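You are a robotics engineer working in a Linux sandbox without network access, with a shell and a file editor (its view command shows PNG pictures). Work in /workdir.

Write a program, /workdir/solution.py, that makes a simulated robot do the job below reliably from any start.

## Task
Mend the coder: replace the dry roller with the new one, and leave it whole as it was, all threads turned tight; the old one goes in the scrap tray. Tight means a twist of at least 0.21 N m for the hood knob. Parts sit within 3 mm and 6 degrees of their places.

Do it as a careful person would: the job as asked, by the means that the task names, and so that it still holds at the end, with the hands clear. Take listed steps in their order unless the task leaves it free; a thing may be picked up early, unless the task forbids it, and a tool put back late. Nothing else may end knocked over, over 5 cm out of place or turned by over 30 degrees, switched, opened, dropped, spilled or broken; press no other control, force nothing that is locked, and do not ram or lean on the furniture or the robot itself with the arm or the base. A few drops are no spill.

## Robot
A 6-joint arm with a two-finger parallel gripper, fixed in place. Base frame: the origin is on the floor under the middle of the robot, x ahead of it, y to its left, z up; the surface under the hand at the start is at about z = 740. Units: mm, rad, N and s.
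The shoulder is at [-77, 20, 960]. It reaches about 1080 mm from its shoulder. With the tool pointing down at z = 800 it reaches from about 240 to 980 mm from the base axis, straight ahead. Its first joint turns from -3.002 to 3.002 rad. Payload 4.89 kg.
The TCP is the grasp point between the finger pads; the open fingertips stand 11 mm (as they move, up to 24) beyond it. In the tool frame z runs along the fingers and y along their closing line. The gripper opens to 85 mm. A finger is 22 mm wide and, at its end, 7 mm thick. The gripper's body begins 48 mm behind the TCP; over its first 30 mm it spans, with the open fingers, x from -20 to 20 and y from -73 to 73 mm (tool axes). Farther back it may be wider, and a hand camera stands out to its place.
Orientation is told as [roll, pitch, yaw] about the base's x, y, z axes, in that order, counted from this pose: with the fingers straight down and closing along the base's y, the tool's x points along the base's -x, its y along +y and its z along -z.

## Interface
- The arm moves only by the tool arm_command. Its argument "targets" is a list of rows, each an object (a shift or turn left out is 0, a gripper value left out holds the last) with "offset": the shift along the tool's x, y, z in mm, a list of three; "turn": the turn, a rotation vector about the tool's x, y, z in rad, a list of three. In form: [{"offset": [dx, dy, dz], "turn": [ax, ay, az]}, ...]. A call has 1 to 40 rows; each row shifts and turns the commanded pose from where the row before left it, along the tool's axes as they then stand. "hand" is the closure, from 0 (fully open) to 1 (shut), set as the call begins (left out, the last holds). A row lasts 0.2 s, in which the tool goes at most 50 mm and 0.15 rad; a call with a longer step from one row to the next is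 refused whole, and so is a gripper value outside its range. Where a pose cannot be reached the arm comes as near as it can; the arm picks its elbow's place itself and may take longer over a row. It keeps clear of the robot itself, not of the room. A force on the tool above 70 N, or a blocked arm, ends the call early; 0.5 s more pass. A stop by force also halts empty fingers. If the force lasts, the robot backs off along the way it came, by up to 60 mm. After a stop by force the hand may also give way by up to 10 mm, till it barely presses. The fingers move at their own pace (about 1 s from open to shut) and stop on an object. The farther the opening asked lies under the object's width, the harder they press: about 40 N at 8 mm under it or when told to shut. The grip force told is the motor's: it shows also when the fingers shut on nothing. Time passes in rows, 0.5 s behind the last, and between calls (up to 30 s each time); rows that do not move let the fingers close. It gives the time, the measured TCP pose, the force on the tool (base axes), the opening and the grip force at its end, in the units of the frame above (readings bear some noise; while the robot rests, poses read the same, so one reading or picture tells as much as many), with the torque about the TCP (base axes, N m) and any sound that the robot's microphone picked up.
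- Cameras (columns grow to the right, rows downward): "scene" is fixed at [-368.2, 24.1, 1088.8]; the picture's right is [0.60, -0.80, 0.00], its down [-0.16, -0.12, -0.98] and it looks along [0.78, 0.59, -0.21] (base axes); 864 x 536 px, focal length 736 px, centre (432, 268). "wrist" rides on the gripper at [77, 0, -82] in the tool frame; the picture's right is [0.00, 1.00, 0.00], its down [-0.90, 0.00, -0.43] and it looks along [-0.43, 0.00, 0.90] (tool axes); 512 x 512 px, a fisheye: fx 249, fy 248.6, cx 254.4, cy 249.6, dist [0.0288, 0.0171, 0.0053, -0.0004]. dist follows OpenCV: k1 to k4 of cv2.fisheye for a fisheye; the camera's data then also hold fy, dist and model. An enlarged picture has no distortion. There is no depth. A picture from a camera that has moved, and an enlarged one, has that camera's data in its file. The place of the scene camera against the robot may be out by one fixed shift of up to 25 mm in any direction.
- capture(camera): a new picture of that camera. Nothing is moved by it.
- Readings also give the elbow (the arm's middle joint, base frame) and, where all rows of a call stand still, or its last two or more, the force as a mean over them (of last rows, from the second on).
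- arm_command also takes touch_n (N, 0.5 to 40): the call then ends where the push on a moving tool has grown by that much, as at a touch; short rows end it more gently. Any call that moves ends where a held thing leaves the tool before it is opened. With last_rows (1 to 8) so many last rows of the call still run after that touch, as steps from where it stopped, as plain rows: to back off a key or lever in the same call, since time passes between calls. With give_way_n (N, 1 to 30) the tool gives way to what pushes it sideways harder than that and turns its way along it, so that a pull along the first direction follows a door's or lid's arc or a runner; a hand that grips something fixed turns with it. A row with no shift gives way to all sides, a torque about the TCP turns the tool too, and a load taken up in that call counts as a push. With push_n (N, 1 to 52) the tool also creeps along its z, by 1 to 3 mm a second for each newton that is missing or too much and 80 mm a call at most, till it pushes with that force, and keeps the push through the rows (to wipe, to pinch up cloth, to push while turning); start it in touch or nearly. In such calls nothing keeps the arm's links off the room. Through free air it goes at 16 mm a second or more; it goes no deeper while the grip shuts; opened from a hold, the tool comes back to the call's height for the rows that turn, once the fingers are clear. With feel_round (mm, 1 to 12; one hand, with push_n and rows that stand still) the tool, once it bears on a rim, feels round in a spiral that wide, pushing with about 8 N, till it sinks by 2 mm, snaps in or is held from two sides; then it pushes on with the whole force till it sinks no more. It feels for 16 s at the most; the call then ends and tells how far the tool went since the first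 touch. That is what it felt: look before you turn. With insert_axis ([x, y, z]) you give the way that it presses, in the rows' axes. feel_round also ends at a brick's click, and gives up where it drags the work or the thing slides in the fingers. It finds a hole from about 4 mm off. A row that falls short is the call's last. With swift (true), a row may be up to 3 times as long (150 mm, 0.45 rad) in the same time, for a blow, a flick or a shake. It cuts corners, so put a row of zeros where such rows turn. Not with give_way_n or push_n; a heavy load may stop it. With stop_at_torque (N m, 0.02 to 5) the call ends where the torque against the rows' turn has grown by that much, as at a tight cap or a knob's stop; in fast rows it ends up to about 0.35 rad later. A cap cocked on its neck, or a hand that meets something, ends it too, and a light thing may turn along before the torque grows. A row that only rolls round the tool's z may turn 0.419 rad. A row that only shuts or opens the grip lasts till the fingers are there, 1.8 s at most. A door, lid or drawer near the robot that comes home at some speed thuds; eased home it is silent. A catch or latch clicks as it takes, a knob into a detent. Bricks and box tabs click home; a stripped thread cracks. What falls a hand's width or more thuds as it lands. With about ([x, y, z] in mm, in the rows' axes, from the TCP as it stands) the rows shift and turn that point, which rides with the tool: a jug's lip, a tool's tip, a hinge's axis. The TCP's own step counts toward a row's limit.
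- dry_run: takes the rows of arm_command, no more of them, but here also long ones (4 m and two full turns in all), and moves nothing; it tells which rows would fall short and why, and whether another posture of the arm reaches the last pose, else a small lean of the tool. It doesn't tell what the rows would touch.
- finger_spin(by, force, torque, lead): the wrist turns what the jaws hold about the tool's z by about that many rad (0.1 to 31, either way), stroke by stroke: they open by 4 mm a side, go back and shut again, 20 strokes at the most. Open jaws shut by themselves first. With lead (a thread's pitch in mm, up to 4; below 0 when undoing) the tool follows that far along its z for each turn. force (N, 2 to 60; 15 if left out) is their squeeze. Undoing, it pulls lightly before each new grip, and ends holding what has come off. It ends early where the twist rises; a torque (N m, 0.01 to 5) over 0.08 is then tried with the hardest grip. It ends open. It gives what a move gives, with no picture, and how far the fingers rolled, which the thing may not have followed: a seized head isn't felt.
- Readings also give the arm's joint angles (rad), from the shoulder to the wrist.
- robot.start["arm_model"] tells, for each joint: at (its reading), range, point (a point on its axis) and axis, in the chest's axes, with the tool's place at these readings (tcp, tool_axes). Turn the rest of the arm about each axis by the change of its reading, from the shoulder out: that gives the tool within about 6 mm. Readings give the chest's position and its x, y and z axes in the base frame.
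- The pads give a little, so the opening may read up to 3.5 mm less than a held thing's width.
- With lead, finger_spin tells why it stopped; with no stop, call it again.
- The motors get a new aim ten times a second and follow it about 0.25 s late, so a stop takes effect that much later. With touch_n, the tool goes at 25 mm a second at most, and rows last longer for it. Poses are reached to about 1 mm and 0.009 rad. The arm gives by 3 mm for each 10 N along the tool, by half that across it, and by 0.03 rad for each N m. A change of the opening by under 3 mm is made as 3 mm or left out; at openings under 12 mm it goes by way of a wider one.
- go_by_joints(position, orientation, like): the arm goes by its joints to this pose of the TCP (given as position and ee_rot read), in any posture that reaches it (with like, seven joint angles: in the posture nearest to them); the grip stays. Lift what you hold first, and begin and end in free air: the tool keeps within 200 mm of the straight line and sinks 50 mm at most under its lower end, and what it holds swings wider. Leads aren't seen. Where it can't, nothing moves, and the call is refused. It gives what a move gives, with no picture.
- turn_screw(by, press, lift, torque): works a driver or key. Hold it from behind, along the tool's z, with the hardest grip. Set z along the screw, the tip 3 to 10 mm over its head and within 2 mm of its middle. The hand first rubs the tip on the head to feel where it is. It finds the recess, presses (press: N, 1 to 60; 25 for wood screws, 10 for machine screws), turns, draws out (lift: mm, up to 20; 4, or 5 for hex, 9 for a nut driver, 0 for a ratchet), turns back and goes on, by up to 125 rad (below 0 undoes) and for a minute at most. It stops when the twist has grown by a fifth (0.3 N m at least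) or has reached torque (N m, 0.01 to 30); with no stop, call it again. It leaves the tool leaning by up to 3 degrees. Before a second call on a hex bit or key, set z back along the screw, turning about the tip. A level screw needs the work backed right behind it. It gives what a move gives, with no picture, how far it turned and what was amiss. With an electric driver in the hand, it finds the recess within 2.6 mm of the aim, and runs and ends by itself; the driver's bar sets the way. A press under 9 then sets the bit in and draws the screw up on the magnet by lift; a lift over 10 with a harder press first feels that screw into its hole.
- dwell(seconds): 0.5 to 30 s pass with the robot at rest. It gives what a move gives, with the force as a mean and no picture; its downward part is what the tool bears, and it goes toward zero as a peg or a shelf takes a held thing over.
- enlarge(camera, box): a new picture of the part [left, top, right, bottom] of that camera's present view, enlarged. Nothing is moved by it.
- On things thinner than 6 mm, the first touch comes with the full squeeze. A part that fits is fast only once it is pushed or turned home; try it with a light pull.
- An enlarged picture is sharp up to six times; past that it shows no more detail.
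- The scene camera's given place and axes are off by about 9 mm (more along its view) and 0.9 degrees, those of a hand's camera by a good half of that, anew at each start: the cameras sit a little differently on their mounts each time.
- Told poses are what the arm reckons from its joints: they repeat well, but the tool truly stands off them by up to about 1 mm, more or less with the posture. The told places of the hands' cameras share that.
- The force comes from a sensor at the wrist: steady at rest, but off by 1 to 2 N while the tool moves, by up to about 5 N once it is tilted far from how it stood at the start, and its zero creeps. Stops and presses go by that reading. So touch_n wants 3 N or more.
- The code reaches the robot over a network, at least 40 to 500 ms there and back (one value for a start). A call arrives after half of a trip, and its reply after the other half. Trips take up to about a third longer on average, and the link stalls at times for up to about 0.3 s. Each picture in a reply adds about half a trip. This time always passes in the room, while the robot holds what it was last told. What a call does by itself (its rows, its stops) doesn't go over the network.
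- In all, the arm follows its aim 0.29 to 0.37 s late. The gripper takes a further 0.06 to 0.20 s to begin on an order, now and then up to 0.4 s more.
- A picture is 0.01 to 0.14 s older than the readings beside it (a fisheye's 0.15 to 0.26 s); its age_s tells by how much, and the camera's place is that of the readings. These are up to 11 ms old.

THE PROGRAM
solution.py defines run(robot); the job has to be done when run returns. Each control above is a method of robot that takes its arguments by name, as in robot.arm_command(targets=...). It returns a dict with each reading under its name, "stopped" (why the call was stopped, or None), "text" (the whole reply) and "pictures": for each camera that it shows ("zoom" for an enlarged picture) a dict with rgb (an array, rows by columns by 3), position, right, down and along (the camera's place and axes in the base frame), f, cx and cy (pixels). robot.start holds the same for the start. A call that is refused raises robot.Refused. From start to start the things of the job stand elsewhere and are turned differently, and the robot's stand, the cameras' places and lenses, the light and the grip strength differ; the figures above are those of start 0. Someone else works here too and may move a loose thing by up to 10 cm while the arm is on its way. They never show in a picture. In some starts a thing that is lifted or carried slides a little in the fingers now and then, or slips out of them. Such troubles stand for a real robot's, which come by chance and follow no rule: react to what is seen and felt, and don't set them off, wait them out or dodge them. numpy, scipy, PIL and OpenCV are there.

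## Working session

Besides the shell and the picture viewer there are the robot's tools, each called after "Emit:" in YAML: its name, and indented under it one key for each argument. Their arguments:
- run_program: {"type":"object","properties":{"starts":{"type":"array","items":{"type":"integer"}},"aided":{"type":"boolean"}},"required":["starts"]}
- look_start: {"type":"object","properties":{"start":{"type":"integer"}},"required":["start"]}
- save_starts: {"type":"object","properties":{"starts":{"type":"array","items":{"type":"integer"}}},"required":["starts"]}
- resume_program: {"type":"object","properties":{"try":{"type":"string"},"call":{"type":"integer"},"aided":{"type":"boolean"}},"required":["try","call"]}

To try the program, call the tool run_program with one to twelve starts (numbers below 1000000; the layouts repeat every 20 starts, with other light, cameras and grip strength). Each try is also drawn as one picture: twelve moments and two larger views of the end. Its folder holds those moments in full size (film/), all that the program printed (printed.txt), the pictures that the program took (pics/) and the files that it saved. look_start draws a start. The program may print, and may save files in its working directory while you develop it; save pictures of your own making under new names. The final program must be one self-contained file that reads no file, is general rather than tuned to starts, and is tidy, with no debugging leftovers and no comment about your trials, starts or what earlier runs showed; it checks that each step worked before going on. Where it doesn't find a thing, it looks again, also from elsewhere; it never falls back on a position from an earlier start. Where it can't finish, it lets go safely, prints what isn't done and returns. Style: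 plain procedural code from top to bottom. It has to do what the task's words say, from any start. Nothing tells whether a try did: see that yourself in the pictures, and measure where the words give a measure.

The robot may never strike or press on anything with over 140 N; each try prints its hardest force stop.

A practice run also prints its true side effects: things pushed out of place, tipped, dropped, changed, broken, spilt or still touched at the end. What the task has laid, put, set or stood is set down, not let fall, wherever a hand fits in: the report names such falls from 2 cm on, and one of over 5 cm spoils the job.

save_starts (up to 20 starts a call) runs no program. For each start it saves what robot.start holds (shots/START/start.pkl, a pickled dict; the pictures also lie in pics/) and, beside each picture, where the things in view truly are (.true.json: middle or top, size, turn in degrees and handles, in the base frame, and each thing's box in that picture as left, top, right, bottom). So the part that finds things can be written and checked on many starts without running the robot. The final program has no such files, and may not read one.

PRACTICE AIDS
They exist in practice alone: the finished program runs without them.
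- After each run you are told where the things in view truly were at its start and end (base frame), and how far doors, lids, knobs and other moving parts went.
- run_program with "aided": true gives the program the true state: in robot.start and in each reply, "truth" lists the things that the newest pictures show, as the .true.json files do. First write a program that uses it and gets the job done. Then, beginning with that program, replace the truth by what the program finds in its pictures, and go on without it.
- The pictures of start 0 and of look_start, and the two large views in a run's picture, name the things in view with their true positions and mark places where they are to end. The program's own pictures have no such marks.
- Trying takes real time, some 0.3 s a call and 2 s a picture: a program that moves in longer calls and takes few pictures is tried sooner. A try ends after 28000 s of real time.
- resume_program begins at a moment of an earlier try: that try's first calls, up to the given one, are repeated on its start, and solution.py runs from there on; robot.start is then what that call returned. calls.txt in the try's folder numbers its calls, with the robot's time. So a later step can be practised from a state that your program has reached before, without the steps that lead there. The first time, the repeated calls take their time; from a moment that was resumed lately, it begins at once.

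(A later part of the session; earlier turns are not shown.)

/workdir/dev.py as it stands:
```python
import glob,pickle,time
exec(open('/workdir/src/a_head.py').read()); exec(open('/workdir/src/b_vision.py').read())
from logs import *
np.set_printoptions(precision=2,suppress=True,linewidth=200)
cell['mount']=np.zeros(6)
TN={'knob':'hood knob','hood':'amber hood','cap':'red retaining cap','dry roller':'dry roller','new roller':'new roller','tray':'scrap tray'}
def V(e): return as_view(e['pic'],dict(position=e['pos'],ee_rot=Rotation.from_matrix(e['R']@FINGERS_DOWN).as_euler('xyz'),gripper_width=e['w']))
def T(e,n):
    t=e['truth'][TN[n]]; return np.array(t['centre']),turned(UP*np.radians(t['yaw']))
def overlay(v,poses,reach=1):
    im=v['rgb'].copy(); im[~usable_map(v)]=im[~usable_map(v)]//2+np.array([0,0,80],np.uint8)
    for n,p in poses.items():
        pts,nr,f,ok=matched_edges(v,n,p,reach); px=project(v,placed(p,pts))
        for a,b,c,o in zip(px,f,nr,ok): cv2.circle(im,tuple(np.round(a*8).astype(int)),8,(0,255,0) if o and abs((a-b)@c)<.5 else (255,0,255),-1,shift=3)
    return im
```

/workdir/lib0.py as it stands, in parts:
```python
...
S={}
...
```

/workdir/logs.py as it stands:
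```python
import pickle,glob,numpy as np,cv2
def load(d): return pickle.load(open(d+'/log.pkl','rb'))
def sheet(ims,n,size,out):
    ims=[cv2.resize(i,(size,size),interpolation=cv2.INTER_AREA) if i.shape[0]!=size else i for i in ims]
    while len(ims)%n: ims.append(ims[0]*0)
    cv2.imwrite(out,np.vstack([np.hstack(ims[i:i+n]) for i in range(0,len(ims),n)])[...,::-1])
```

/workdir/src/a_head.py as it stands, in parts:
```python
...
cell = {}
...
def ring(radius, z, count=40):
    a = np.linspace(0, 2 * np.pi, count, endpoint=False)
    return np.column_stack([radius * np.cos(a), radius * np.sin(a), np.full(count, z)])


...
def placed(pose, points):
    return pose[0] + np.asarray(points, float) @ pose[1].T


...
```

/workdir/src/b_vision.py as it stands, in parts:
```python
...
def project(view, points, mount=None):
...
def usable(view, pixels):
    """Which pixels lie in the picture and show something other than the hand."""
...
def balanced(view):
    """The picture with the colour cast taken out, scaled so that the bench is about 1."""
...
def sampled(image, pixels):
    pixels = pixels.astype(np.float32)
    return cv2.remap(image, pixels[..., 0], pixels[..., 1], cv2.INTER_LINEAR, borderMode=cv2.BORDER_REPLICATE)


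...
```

View /workdir/w/a.png

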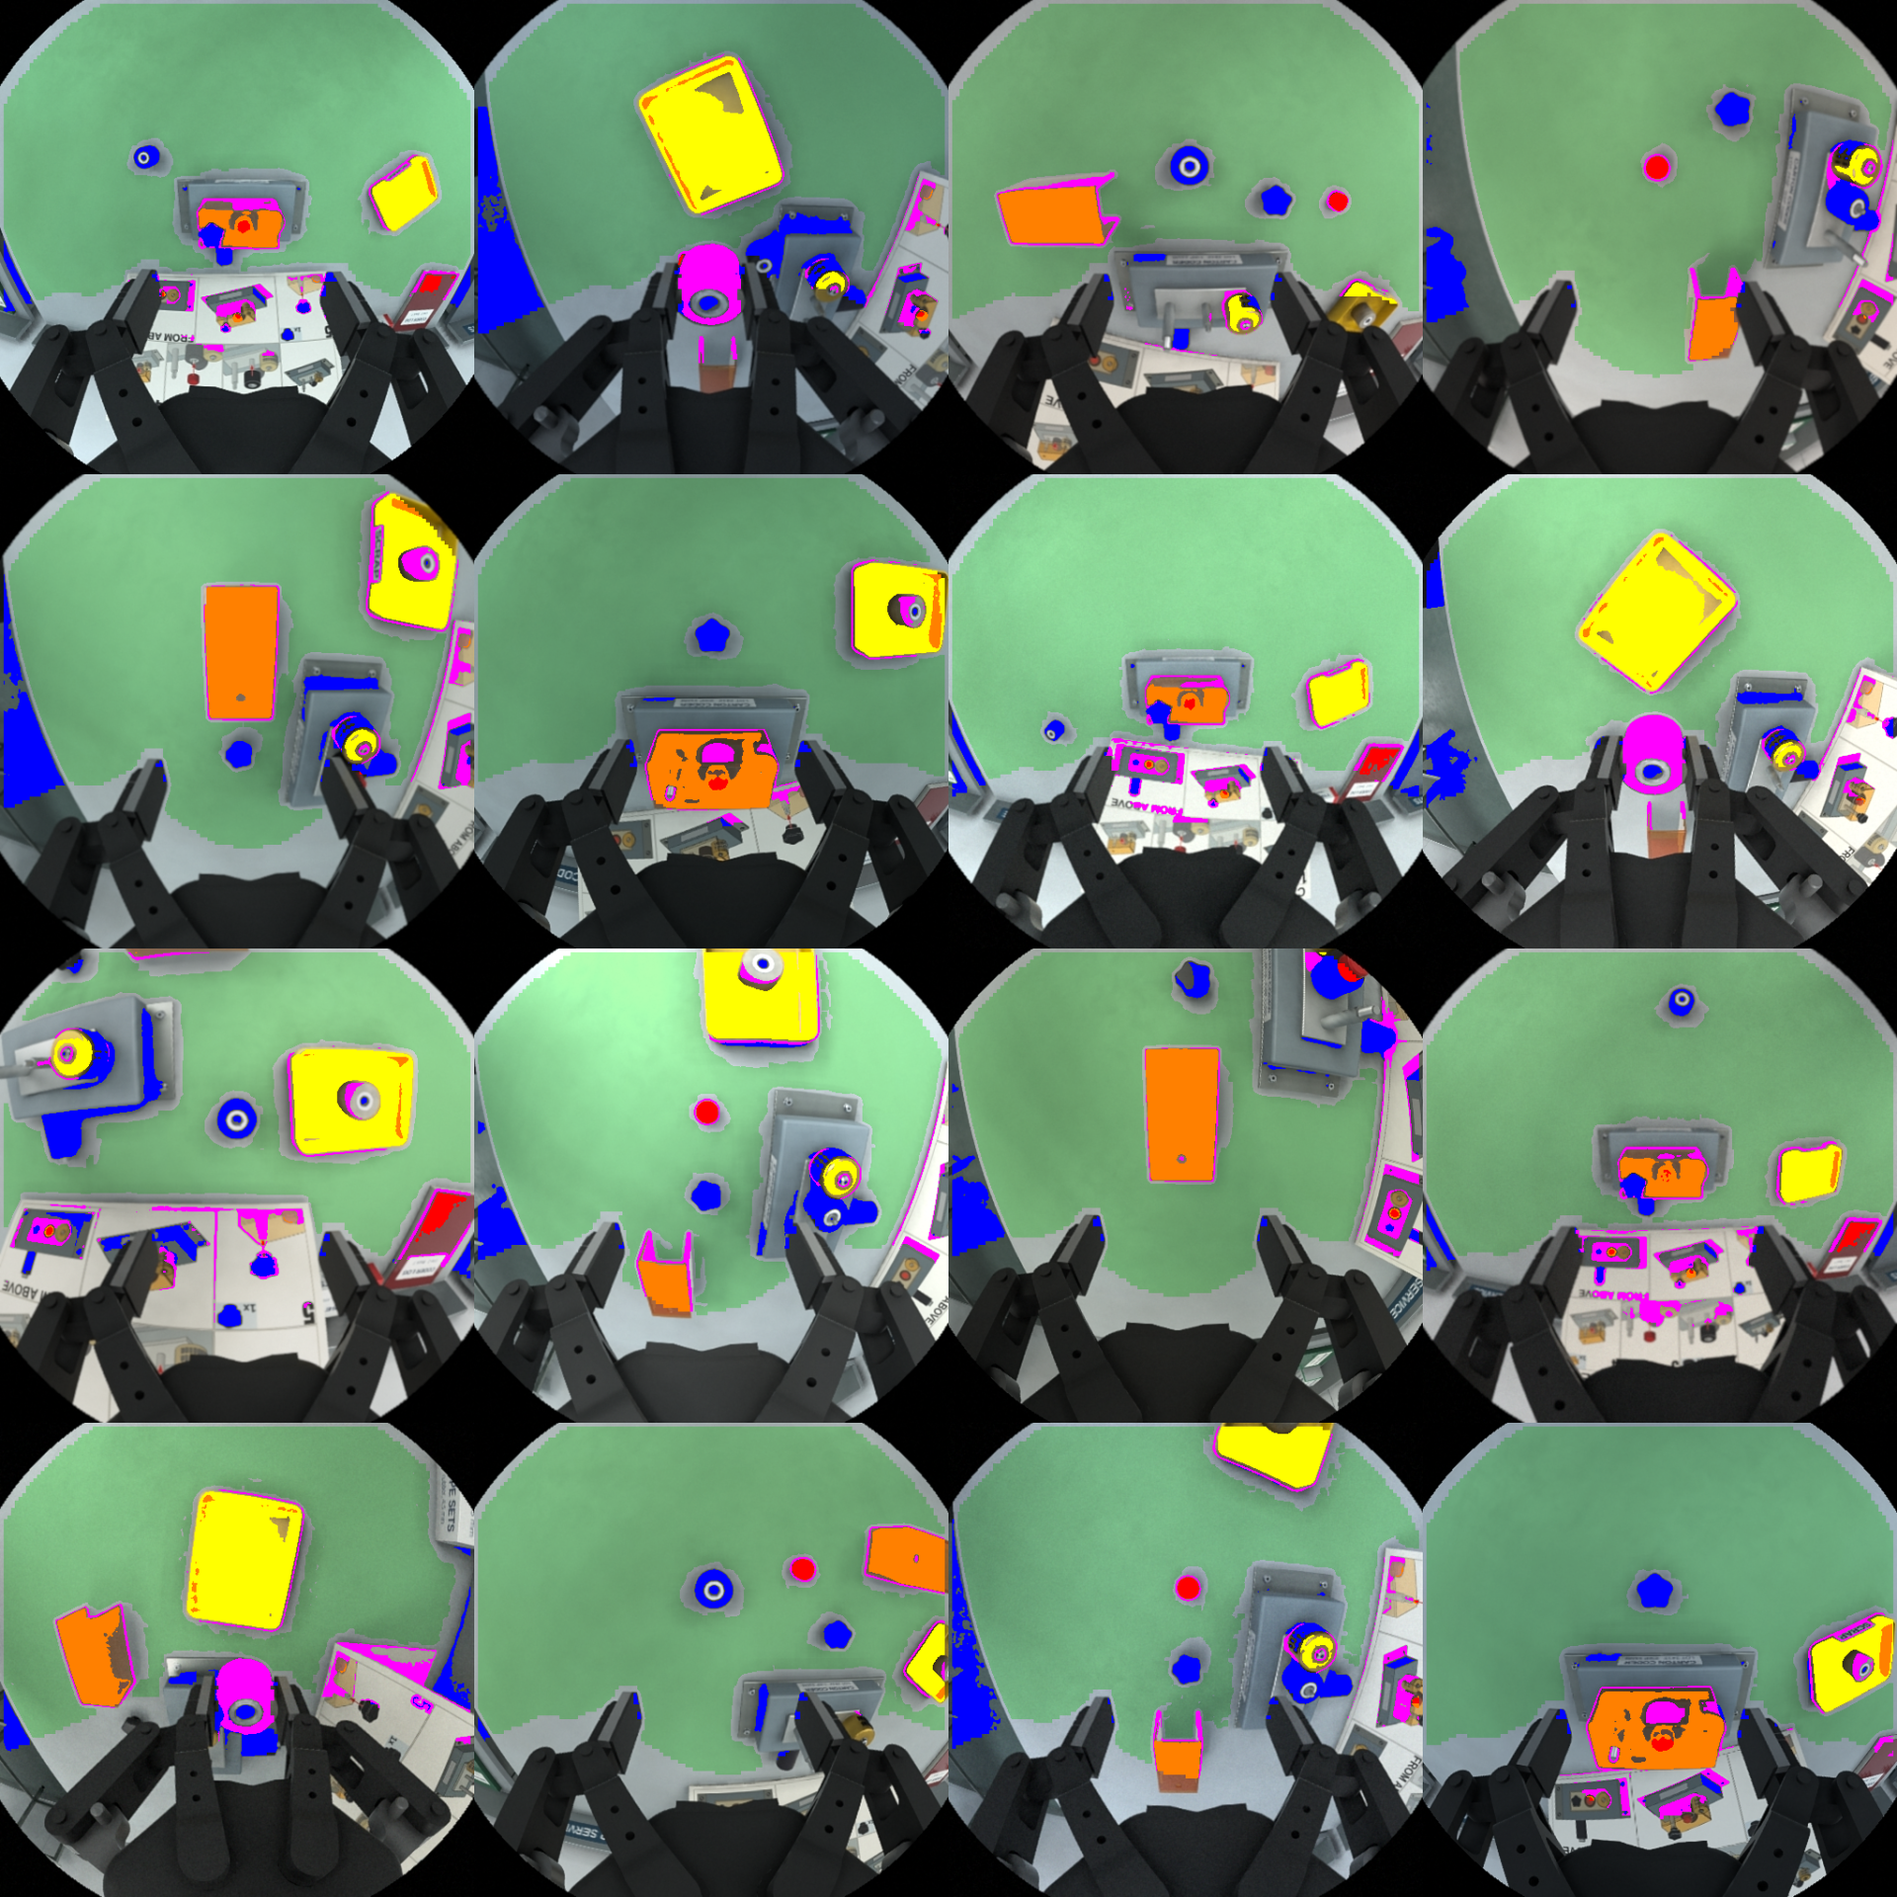

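```bash
cd /workdir && python - <<'E'
import pickle,numpy as np
for i in (0,2,17):
    s=pickle.load(open(f'shots/{i}/start.pkl','rb'))
    print({k:v for k,v in s.items() if k not in('pictures','text')})
print([(i,pickle.load(open(f'shots/{i}/start.pkl','rb'))['position'],pickle.load(open(f'shots/{i}/start.pkl','rb'))['ee_rot']) for i in range(20)])
E
cp solution.py w/aided_solution.py
cat lib0.py > solution.py; cat >> solution.py <<'E'
def run(robot):
    S['robot']=robot;S['r']=robot.start
    for rows in ([{'offset':[-100,0,100]}],[{'offset':[-900,0,100]}],[{'offset':[0,0,0],'turn':[0,0,3.0]}],[{'offset':[0,0,0],'turn':[0,0,-3.0]}]):
        r=robot.dry_run(targets=rows); print({k:v for k,v in r.items() if k!='pictures'})
E
```

```text
{'stopped': None, 'time': 0.0, 'position': [4.8, 560.3, 1143.3], 'ee_rot': [0.0, 0.0, 0.0], 'ft_force': [0.0, 0.0, 0.0], 'torque': [0.0, 0.0, 0.0], 'gripper_width': 85.2, 'grasp_force': 0.1, 'joint angles': [1.429, 0.129, 0.0, 1.431, 1.56, 1.571, 1.429], 'elbow': [60.9, 54.8, 1381.0], 'chest position': [0.0, 0.2, 960.0], 'chest axes': [[1.0, -0.0002, 0.0], [0.0002, 1.0, 0.0], [0.0, 0.0, 1.0]], 'arm_model': {'at': [1.4289, 0.12968, 0.0, 1.431, 1.56085, 1.5708, 1.4289], 'range': [[-2.96706, 2.96706], [-1.65806, 1.95477], [0.0, 0.0], [0.03491, 2.86234], [-1.15192, 4.76475], [-2.96706, 2.96706], [-3.05433, 3.05433]], 'point': [[60.0, 0.0, 0.0], [-76.6, 19.5, 0.0], [-76.6, 19.5, 0.0], [60.8, 55.4, 421.4], [116.3, 443.4, 425.4], [-9.4, 461.4, 425.4], [4.7, 560.4, 325.4]], 'axis': [[0.0, 0.0, 1.0], [-0.9899, 0.1414, 0.0], [0.0, 0.0, 0.0], [-0.9899, 0.1414, 0.0], [0.9899, -0.1414, 0.0], [-0.1414, -0.9899, -0.0002], [0.0001, 0.0002, -1.0]], 'slides': [False, False, False, False, False, False, False], 'tcp': [4.7, 560.4, 183.4], 'tool_axes': [[-1.0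, 0.0, -0.0001], [0.0, 1.0, 0.0002], [0.0001, 0.0002, -1.0]]}}
{'stopped': None, 'time': 0.0, 'position': [434.8, -155.6, 1117.6], 'ee_rot': [0.0, 0.0, -0.002], 'ft_force': [0.0, 0.0, 0.0], 'torque': [0.0, 0.0, 0.0], 'gripper_width': 85.2, 'grasp_force': 0.1, 'joint angles': [-0.73, -0.258, 0.0, 1.857, 1.599, 1.571, -0.728], 'elbow': [-15.8, 78.0, 1371.0], 'chest position': [0.1, -0.0, 959.9], 'chest axes': [[1.0, -0.0004, 0.0], [0.0004, 1.0, 0.0], [0.0, 0.0, 1.0]], 'arm_model': {'at': [-0.72902, -0.25831, 0.0, 1.8579, 1.59925, 1.57149, -0.72833], 'range': [[-2.96706, 2.96706], [-1.65806, 1.95477], [0.0, 0.0], [0.03491, 2.86234], [-1.15192, 4.76475], [-2.96706, 2.96706], [-3.05433, 3.05433]], 'point': [[60.0, 0.0, 0.0], [151.9, 102.9, 0.0], [151.9, 102.9, 0.0], [-16.3, 77.5, 410.9], [275.9, -183.5, 399.6], [360.5, -88.8, 399.6], [435.0, -155.4, 299.6]], 'axis': [[0.0, 0.0, 1.0], [0.6662, 0.7458, 0.0], [0.0, 0.0, 0.0], [0.6662, 0.7458, 0.0], [-0.6662, -0.7458, 0.0], [-0.7458, 0.6662, 0.0003], [-0.0007, -0.0004, -1.0]], 'slides': [False, False, False, False, False, False, False], 'tcp': [434.9, -155.5, 157.5], 'tool_axes': [[-1.0, 0.0007, 0.0007], [0.0007, 1.0, -0.0004], [-0.0007, -0.0004, -1.0]]}}
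{'stopped': None, 'time': 0.0, 'position': [414.0, 459.4, 1128.9], 'ee_rot': [0.0, -0.002, 0.0], 'ft_force': [0.0, 0.0, 0.0], 'torque': [0.0, 0.0, 0.0], 'gripper_width': 85.1, 'grasp_force': 0.0, 'joint angles': [0.681, 0.171, 0.0, 1.421, 1.592, 1.571, 0.682], 'elbow': [112.0, 51.0, 1378.9], 'chest position': [-0.0, 0.0, 960.0], 'chest axes': [[1.0, -0.0002, 0.0], [0.0002, 1.0, 0.0], [0.0, 0.0, 1.0]], 'arm_model': {'at': [0.68138, 0.17069, 0.0, 1.41983, 1.59174, 1.5708, 0.68173], 'range': [[-2.96706, 2.96706], [-1.65806, 1.95477], [0.0, 0.0], [0.03491, 2.86234], [-1.15192, 4.76475], [-2.96706, 2.96706], [-3.05433, 3.05433]], 'point': [[60.0, 0.0, 0.0], [-26.9, 107.2, 0.0], [-26.9, 107.2, 0.0], [111.7, 50.9, 418.8], [416.1, 297.8, 411.1], [336.1, 396.4, 411.1], [413.8, 459.5, 311.2]], 'axis': [[0.0, 0.0, 1.0], [-0.6299, 0.7767, 0.0], [0.0, 0.0, 0.0], [-0.6299, 0.7767, 0.0], [0.6299, -0.7767, 0.0], [-0.7767, -0.6299, -0.0012], [0.0009, 0.0007, -1.0]], 'slides': [False, False, False, False, False, False, False], 'tcp': [413.9, 459.6, 169.1], 'tool_axes': [[-1.0, 0.0003, -0.0009], [0.0003, 1.0, 0.0007], [0.0009, 0.0007, -1.0]]}}
[(0, [4.8, 560.3, 1143.3], [0.0, 0.0, 0.0]), (1, [356.0, 336.6, 1143.9], [0.0, 0.0, 0.0]), (2, [434.8, -155.6, 1117.6], [0.0, 0.0, -0.002]), (3, [490.0, -225.9, 1066.6], [-0.002, 0.0, 0.0]), (4, [500.8, 226.7, 1073.0], [0.0, 0.0, 0.0]), (5, [471.4, 275.9, 1052.3], [0.0, 0.0, 0.0]), (6, [476.3, 312.3, 1124.2], [0.0, -0.002, 0.0]), (7, [433.7, 305.8, 1110.1], [0.0, 0.0, 0.0]), (8, [-62.5, 503.8, 1084.2], [0.003, -0.002, 0.0]), (9, [367.7, -298.2, 1063.2], [-0.002, 0.0, 0.0]), (10, [294.7, 373.2, 1042.5], [0.0, 0.0, 0.0]), (11, [594.6, 3.9, 1076.4], [0.0, -0.004, 0.0]), (12, [543.8, 219.0, 1057.4], [0.0, -0.002, 0.0]), (13, [620.5, -19.5, 1087.1], [0.0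, 0.0, 0.002]), (14, [555.3, 74.5, 1073.3], [0.0, 0.0, 0.0]), (15, [387.9, -243.3, 1048.8], [0.0, 0.0, 0.0]), (16, [448.9, -407.4, 1096.8], [0.0, 0.0, 0.0]), (17, [414.0, 459.4, 1128.9], [0.0, -0.002, 0.0]), (18, [182.2, -593.4, 1070.3], [-0.002, 0.0, 0.0]), (19, [339.8, -353.6, 1044.1], [0.0, 0.0, 0.002])]
```

Emit:
run_program:
  starts: [0]
  aided: true

```text
start 0: the program ran to its end; ended at 1 s after 4 calls; force stops 0; side effects: none; picture: runs/015_start0/film.png
truly, at the start (base frame, mm): new roller middle [535.0, 526.0, 756.0], turned 106.0 degrees; amber hood middle [384.0, 620.0, 806.0], turned 0.0 degrees; hood knob middle [420.0, 620.0, 848.0], turned 0.0 degrees; scrap tray top [65.0, 576.0, 744.0], turned 38.0 degrees; scrap tray middle [65.0, 576.0, 755.0], turned 38.0 degrees
truly, at the end (base frame, mm): new roller middle [535.0, 526.0, 756.0], turned 106.0 degrees; amber hood middle [384.0, 620.0, 806.0], turned 0.0 degrees; hood knob middle [420.0, 620.0, 848.0], turned 0.0 degrees; scrap tray top [65.0, 576.0, 744.0], turned 38.0 degrees; scrap tray middle [65.0, 576.0, 755.0], turned 38.0 degrees
1 is at the shoulder); short by 204.0 mm and 0.0 rad; no clear posture reaches the last pose from here)', 'truth': [{'name': 'new roller', 'centre': [535.0, 526.0, 756.0], 'size': [36.0, 36.0, 32.0], 'yaw': 106.0, 'tilt': 0, 'foot_top_z': [740.0, 772.0]}, {'name': 'amber hood', 'centre': [384.0, 620.0, 806.0], 'size': [112.0, 56.0, 60.0], 'yaw': 0.0, 'tilt': 0, 'foot_top_z': [776.0, 836.0]}, {'name': 'hood knob', 'centre': [420.0, 620.0, 848.0], 'size': [33.0, 33.0, 24.0], 'yaw': 0.0, 'tilt': 0, 'foot_top_z': [836.0, 860.0]}, {'name': 'scrap tray', 'top': [65.0, 576.0, 744.0], 'size': [120.0, 90.0], 'yaw': 38.0},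 {'name': 'scrap tray', 'centre': [65.0, 576.0, 755.0], 'size': [130.0, 100.0, 30.0], 'yaw': 38.0, 'tilt': 0, 'foot_top_z': [740.0, 770.0]}]}
{'stopped': None, 'text': 'would fall short: row 1 (row 1: joint 6 at its end (1 is at the shoulder); short by 2.0 mm and 1.361 rad; another posture of the arm reaches the last pose)', 'would fall short': 'row 1 (row 1: joint 6 at its end (1 is at the shoulder); short by 2.0 mm and 1.361 rad; another posture of the arm reaches the last pose)', 'truth': [{'name': 'new roller', 'centre': [535.0, 526.0, 756.0], 'size': [36.0, 36.0, 32.0], 'yaw': 106.0, 'tilt': 0, 'foot_top_z': [740.0, 772.0]}, {'name': 'amber hood', 'centre': [384.0, 620.0, 806.0], 'size': [112.0, 56.0, 60.0], 'yaw': 0.0, 'tilt': 0, 'foot_top_z': [776.0, 836.0]}, {'name': 'hood knob', 'centre': [420.0, 620.0, 848.0], 'size': [33.0, 33.0, 24.0], 'yaw': 0.0, 'tilt': 0, 'foot_top_z': [836.0, 860.0]}, {'name': 'scrap tray', 'top': [65.0, 576.0, 744.0], 'size': [120.0, 90.0], 'yaw': 38.0}, {'name': 'scrap tray', 'centre': [65.0, 576.0, 755.0], 'size': [130.0, 100.0, 30.0], 'yaw': 38.0, 'tilt': 0, 'foot_top_z': [740.0, 770.0]}]}
{'stopped': None, 'text': 'every row is in reach', 'every row is in reach': '', 'truth': [{'name': 'new roller', 'centre': [535.0, 526.0, 756.0], 'size': [36.0, 36.0, 32.0], 'yaw': 106.0, 'tilt': 0, 'foot_top_z': [740.0, 772.0]}, {'name': 'amber hood', 'centre': [384.0, 620.0, 806.0], 'size': [112.0, 56.0, 60.0], 'yaw': 0.0, 'tilt': 0, 'foot_top_z': [776.0, 836.0]}, {'name': 'hood knob', 'centre': [420.0, 620.0, 848.0], 'size': [33.0, 33.0, 24.0], 'yaw': 0.0, 'tilt': 0, 'foot_top_z': [836.0, 860.0]}, {'name': 'scrap tray', 'top': [65.0, 576.0, 744.0], 'size': [120.0, 90.0], 'yaw': 38.0}, {'name': 'scrap tray', 'centre': [65.0, 576.0, 755.0], 'size':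 [130.0, 100.0, 30.0], 'yaw': 38.0, 'tilt': 0, 'foot_top_z': [740.0, 770.0]}]}
```

```bash
cd /workdir && for d in runs/014_*; do echo $d; grep "finger_spin" $d/log.txt | tail -1 | cut -c1-520; done; grep "finger_spin" runs/014_start7/log.txt | cut -c1-560; grep -h "left the tool" runs/014_*/log.txt | cut -c1-500;  grep -h -A1 "feel_round" runs/014_*/log.txt | cut -c1-500 | head
```

```text
runs/014_start10
183 finger_spin {'by': 25, 'force': 20, 'lead': 1.25, 'torque': 0.35} t 583.7 [669.7, 129.5, 865.9] [0.007, 0.009, -0.259] F [0.24, -0.25, -0.09] T [0.06, 0.06, 0.0] w 47.6 0.1 j7 0.246  ['fingers rolled: 3.56', 'strokes: 4', 'stopped: the twist at the wrist rose to the torque asked for']
runs/014_start11
181 finger_spin {'by': 25, 'force': 20, 'lead': 1.25, 'torque': 0.35} t 574.3 [736.2, 212.5, 867.8] [-0.005, -0.007, 0.138] F [-0.43, -0.05, 0.26] T [0.0, -0.09, 0.02] w 48.7 0.0 j7 -0.023  ['fingers rolled: 3.264', 'strokes: 4', 'stopped: the twist at the wrist rose to the torque asked for']
runs/014_start12
193 finger_spin {'by': 25, 'force': 20, 'lead': 1.25, 'torque': 0.35} t 568.0 [470.4, 670.0, 865.6] [-0.004, -0.005, 0.834] F [-0.56, 0.15, -0.03] T [-0.01, -0.05, -0.02] w 48.8 0.1 j7 0.017  ['fingers rolled: 3.491', 'strokes: 4', 'stopped: the twist at the wrist rose to the torque asked for']
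runs/014_start13
181 finger_spin {'by': 25, 'force': 20, 'lead': 1.25, 'torque': 0.35} t 552.7 [700.0, 247.7, 870.1] [0.012, 0.004, 0.061] F [0.29, -0.17, -0.27] T [-0.01, 0.05, 0.0] w 48.3 0.2 j7 0.106  ['fingers rolled: 6.685', 'strokes: 5', 'stopped: the twist at the wrist rose to the torque asked for']
runs/014_start14
181 finger_spin {'by': 25, 'force': 20, 'lead': 1.25, 'torque': 0.35} t 589.0 [670.0, -470.3, 871.0] [-0.007, -0.012, -2.438] F [-0.89, 0.49, 0.0] T [-0.09, -0.15, 0.01] w 48.0 0.0 j7 1.611  ['fingers rolled: 2.217', 'strokes: 3', 'stopped: the twist at the wrist rose to the torque asked for']
runs/014_start15
25 finger_spin {'by': -25, 'force': 20, 'lead': -1.25} t 225.0 [620.1, -369.4, 877.8] [-0.007, -0.014, 1.901] F [0.4, -0.1, -0.4] T [0.03, 0.05, 0.01] w 32.4 34.7 j7 -2.69  ['fingers rolled: -12.566', 'strokes: 5', 'stopped: it has come off its thread and is still held']
runs/014_start16
181 finger_spin {'by': 25, 'force': 20, 'lead': 1.25, 'torque': 0.35} t 547.3 [620.3, -519.3, 870.5] [0.0, 0.0, -2.532] F [-0.51, 0.41, 0.24] T [-0.07, -0.06, -0.01] w 48.0 0.0 j7 1.607  ['fingers rolled: 2.286', 'strokes: 3', 'stopped: the twist at the wrist rose to the torque asked for']
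runs/014_start17
25 finger_spin {'by': -25, 'force': 20, 'lead': -1.25} t 222.6 [370.9, 769.8, 876.5] [-0.003, 0.011, -2.608] F [-0.1, -0.2, 0.3] T [0.02, -0.03, 0.0] w 32.4 37.3 j7 -2.651  ['fingers rolled: -12.566', 'strokes: 5', 'stopped: it has come off its thread and is still held']
runs/014_start18
181 finger_spin {'by': 25, 'force': 20, 'lead': 1.25, 'torque': 0.35} t 553.7 [620.3, -370.1, 870.2] [-0.003, -0.017, -2.478] F [-0.22, 0.22, 0.06] T [0.01, -0.02, 0.0] w 48.0 0.1 j7 1.7  ['fingers rolled: 2.234', 'strokes: 3', 'stopped: the twist at the wrist rose to the torque asked for']
runs/014_start5
181 finger_spin {'by': 25, 'force': 20, 'lead': 1.25, 'torque': 0.35} t 572.4 [369.5, 620.1, 867.4] [-0.002, 0.009, 1.204] F [0.31, 0.89, -0.09] T [-0.12, 0.04, 0.01] w 47.6 0.1 j7 -0.29  ['fingers rolled: 3.176', 'strokes: 4', 'stopped: the twist at the wrist rose to the torque asked for']
runs/014_start7
25 finger_spin {'by': -25, 'force': 20, 'lead': -1.25} t 226.4 [806.4, 211.5, 875.9] [-0.003, 0.0, 2.677] F [0.4, 0.6, 0.0] T [-0.06, 0.07, -0.03] w 32.4 29.1 j7 -2.576  ['fingers rolled: -12.566', 'strokes: 5', 'stopped: it has come off its thread and is still held']
runs/014_start9
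181 finger_spin {'by': 25, 'force': 20, 'lead': 1.25, 'torque': 0.35} t 549.2 [720.6, -320.0, 867.9] [-0.007, -0.011, -0.681] F [0.12, 0.01, 0.24] T [0.0, 0.0, 0.0] w 48.6 0.0 j7 0.047  ['fingers rolled: 3.159', 'strokes: 4', 'stopped: the twist at the wrist rose to the torque asked for']
21 finger_spin {'by': -25, 'force': 20, 'lead': -1.25} t 96.1 [806.7, 211.5, 870.0] [-0.007, -0.007, 2.693] F [0.51, 0.71, 0.4] T [-0.1, 0.07, -0.01] w 48.4 0.1 j7 -2.594  ['fingers rolled: -14.486', 'strokes: 6']
23 finger_spin {'by': -25, 'force': 20, 'lead': -1.25} t 162.4 [806.4, 211.8, 870.0] [0.009, 0.0, 2.684] F [0.82, 0.08, 0.52] T [0.02, 0.13, -0.01] w 48.4 0.0 j7 -2.578  ['fingers rolled: -12.566', 'strokes: 5']
25 finger_spin {'by': -25, 'force': 20, 'lead': -1.25} t 226.4 [806.4, 211.5, 875.9] [-0.003, 0.0, 2.677] F [0.4, 0.6, 0.0] T [-0.06, 0.07, -0.03] w 32.4 29.1 j7 -2.576  ['fingers rolled: -12.566', 'strokes: 5', 'stopped: it has come off its thread and is still held']
44 arm_command {} t 252.9 [833.1, 18.6, 821.5] [0.0, -0.003, -0.788] F [-1.1, 0.8, 4.9] T [0.04, 0.11, 0.0] w 44.9 1.2 j7 0.637  ['row 3: the held thing left the tool; the commanded pose is now the measured one']
154 arm_command {'push_n': 12, 'feel_round': 5} t 382.4 [669.6, 164.8, 829.9] [0.009, 0.011, -1.543] F [-0.4, 0.32, 6.13] T [-0.08, 0.08, -1.47] w 56.4 38.1 j7 1.588  ['the tool went since the first touch: [-0.8, -0.3, -0.1]']
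155 arm_command {'hand': 0.0} t 383.9 [667.6, 161.1, 826.7] [0.002, 0.007, -1.496] F [1.64, 2.43, 1.26] T [0.03, 0.09, 0.02] w 85.2 0.1 j7 1.536  
--
180 arm_command {'push_n': 12, 'feel_round': 5} t 415.2 [667.3, 129.4, 872.9] [-0.012, 0.01, 0.124] F [-0.23, 0.44, 7.89] T [0.02, -0.01, 0.03] w 31.6 36.5 j7 -0.126  ['the tool went since the first touch: [-3.7, -2.5, -3.6]', 'row 5: it sank and bears again, or is held from two sides; the commanded pose is now the measured one']
181 finger_spin {'by': 25, 'force': 20, 'lead': 1.25, 'torque': 0.35} t 483.2 [671.1, 128.9, 869.4] [-0.005, -0.009, -2.677] F [0.01, 0.14, -0.4] T [0.02, 0.0, 0.02] w 47.6 0.0 j7 2.67  ['fingers rolled: 18.5', 'strokes: 7']
```

```bash
cd /workdir && cat > t7.py <<'E'
exec(open('dev.py').read())
M=pickle.load(open('w/mounts.pkl','rb'))
for d in sorted(M):
    L=load(d); cell['mount']=M[d]; out=[]
    for tag in ('_old','old_held','find amber hood','find hood knob','find red retaining cap'):
        I=[k for k,e in enumerate(L) if e['tag']==tag]
        if not I: continue
        i=I[0]; j=i
        while 'dry roller' not in L[j]['truth']: j-=1
        p=T(L[j],'dry roller'); v=V(L[i])
        px=project(v,placed(p,ring(13.5,16)))
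        if usable(v,px).mean()<.5: continue
        out.append(np.median(sampled(balanced(v),px[usable(v,px)][None])[0],0))
    print(d[9:],*out)
E
python t7.py
```

```text
start0 [1.02 0.98 0.91] [0.6  0.57 0.53] [0.97 0.92 0.85]
start1 [1.06 1.01 0.94] [0.61 0.59 0.54] [0.95 0.88 0.8 ] [0.88 0.84 0.79]
start2 [1.05 0.99 0.92] [0.62 0.59 0.54] [0.96 0.9  0.8 ]
start4 [1.06 1.01 0.93] [0.64 0.6  0.56]
start6 [1.05 1.   0.93] [0.62 0.59 0.55] [0.9  0.85 0.79]
start8 [1.   0.95 0.88] [0.61 0.58 0.54] [0.97 0.91 0.83]
start10 [1.04 0.99 0.93] [0.58 0.55 0.51] [0.91 0.83 0.74]
start11 [1.05 1.   0.93] [0.64 0.61 0.57] [0.97 0.91 0.84]
start12 [1.08 1.02 0.94] [0.61 0.58 0.53] [0.97 0.91 0.81]
start13 [1.17 1.08 1.  ] [0.67 0.63 0.59] [1.14 1.06 0.95] [1.05 0.99 0.93]
start14 [1.05 1.   0.91] [0.57 0.54 0.5 ] [0.97 0.92 0.84]
start15 [1.06 1.   0.94] [0.61 0.58 0.53]
start16 [1.03 0.98 0.91] [0.56 0.54 0.49] [0.95 0.89 0.81]
start17 [1.03 0.98 0.91] [0.64 0.61 0.56]
start18 [1.06 1.   0.94] [0.62 0.59 0.55] [1.01 0.95 0.88] [0.98 0.92 0.84]
start5 [1.04 1.   0.94] [0.63 0.6  0.56] [0.98 0.93 0.85]
start7
start9 [1.06 1.01 0.93] [0.63 0.61 0.56] [0.92 0.87 0.81]
```

```bash
cd /workdir && cat > t8.py <<'E'
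exec(open('dev.py').read())
M=pickle.load(open('w/mounts.pkl','rb'))
for d in sorted(M)[1::6]:
    L=load(d); cell['mount']=M[d]; print(d)
    for e in L:
        v=V(e); w=v['rgb'][100,100]/balanced(v)[100,100]; rgb=cv2.GaussianBlur(v['rgb'].astype(np.float32),(0,0),1.); w=rgb[200,256]/balanced(v)[200,256]
        print('  ',e['tag'][:12].ljust(12),w.round(),(w/w[1]),end='' if L.index(e)%2==0 else '\n') if False else print('  ',e['tag'][:12].ljust(12),w.round(),(w/w[1]))
E
python t8.py | paste - - - | cut -c1-200
```

```text
runs/013_start1	   survey       [138. 154. 165.] [0.9  1.   1.07]	   _cal         [132. 147. 157.] [0.9  1.   1.07]
   _cal         [122. 136. 145.] [0.9  1.   1.07]	   _cal         [141. 158. 169.] [0.9  1.   1.07]	   _knobnear    [ 99. 112. 121.] [0.88 1.   1.08]
   knob_held    [122. 136. 143.] [0.9  1.   1.05]	   hood_held    [131. 145. 154.] [0.9  1.   1.06]	   _open        [105. 119. 130.] [0.88 1.   1.09]
   cap_held     [122. 136. 146.] [0.9  1.   1.07]	   _old         [112. 126. 136.] [0.89 1.   1.07]	   old_held     [111. 125. 134.] [0.89 1.   1.08]
   tray         [133. 149. 159.] [0.9  1.   1.07]	   find new rol [131. 147. 157.] [0.89 1.   1.07]	   _near new ro [119. 133. 143.] [0.89 1.   1.07]
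   new_held     [114. 127. 137.] [0.89 1.   1.08]	   new_on       [116. 131. 143.] [0.88 1.   1.09]	   find red ret [124. 139. 148.] [0.89 1.   1.07]
   _near red re [135. 150. 161.] [0.89 1.   1.07]	   cap_held2    [123. 138. 148.] [0.89 1.   1.07]	   cap_on       [112. 126. 137.] [0.89 1.   1.09]
   find amber h [121. 136. 146.] [0.89 1.   1.07]	   _near amber  [133. 149. 160.] [0.89 1.   1.07]	   hood_held2   [139. 155. 165.] [0.9  1.   1.06]
   hood_on      [133. 149. 160.] [0.9  1.   1.07]	   find hood kn [123. 138. 148.] [0.89 1.   1.07]	   _near hood k [125. 141. 151.] [0.89 1.   1.07]
   knob_held2   [114. 127. 134.] [0.9  1.   1.05]	   done         [132. 141. 147.] [0.94 1.   1.04]	runs/014_start11
   survey       [192. 200. 200.] [0.96 1.   1.  ]	   _cal         [186. 194. 194.] [0.96 1.   1.  ]	   _cal         [200. 208. 207.] [0.96 1.   1.  ]
   _cal         [187. 195. 194.] [0.96 1.   1.  ]	   _knobnear    [130. 138. 141.] [0.94 1.   1.02]	   knob_held    [170. 177. 174.] [0.96 1.   0.99]
   hood_held    [185. 192. 191.] [0.96 1.   1.  ]	   _open        [164. 173. 175.] [0.95 1.   1.01]	   cap_held     [183. 189. 188.] [0.97 1.   1.  ]
   _old         [156. 163. 162.] [0.96 1.   1.  ]	   old_held     [180. 187. 187.] [0.96 1.   1.  ]	   tray         [196. 204. 204.] [0.96 1.   1.  ]
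   find new rol [182. 190. 190.] [0.96 1.   1.  ]	   _near new ro [180. 187. 187.] [0.96 1.   1.  ]	   hover new ro [180. 187. 187.] [0.96 1.   1.  ]
   new_held     [178. 185. 186.] [0.96 1.   1.  ]	   new_on       [157. 165. 167.] [0.95 1.   1.01]	   find red ret [198. 207. 207.] [0.96 1.   1.  ]
   _near red re [182. 189. 189.] [0.96 1.   1.  ]	   hover red re [179. 187. 188.] [0.96 1.   1.  ]	   cap_held2    [155. 162. 162.] [0.96 1.   1.  ]
   cap_on       [155. 164. 166.] [0.94 1.   1.01]	   find amber h [173. 181. 181.] [0.96 1.   1.  ]	   _near amber  [183. 191. 191.] [0.96 1.   1.  ]
   hover amber  [185. 193. 193.] [0.96 1.   1.  ]	   hood_held2   [198. 205. 205.] [0.96 1.   1.  ]	   hood_on      [192. 200. 200.] [0.96 1.   1.  ]
   find hood kn [188. 196. 196.] [0.96 1.   1.  ]	   _near hood k [193. 201. 201.] [0.96 1.   1.  ]	   hover hood k [176. 183. 183.] [0.96 1.   1.  ]
   knob_held2   [163. 171. 169.] [0.96 1.   0.99]	   done         [217. 216. 207.] [1.   1.   0.96]	runs/014_start17
   survey       [166. 175. 172.] [0.95 1.   0.99]	   _cal         [147. 155. 153.] [0.95 1.   0.99]	   _cal         [160. 168. 166.] [0.95 1.   0.99]
   _cal         [176. 185. 183.] [0.95 1.   0.99]	   _knobnear    [118. 126. 124.] [0.93 1.   0.99]	   knob_held    [142. 151. 148.] [0.94 1.   0.98]
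   hood_held    [183. 191. 188.] [0.96 1.   0.98]	   _open        [134. 142. 140.] [0.95 1.   0.99]	   cap_held     [157. 164. 162.] [0.95 1.   0.99]
   _old         [144. 151. 148.] [0.95 1.   0.99]	   old_held     [145. 153. 151.] [0.95 1.   0.99]	   tray         [162. 169. 166.] [0.96 1.   0.98]
   trouble      [147. 154. 152.] [0.95 1.   0.99]		
```

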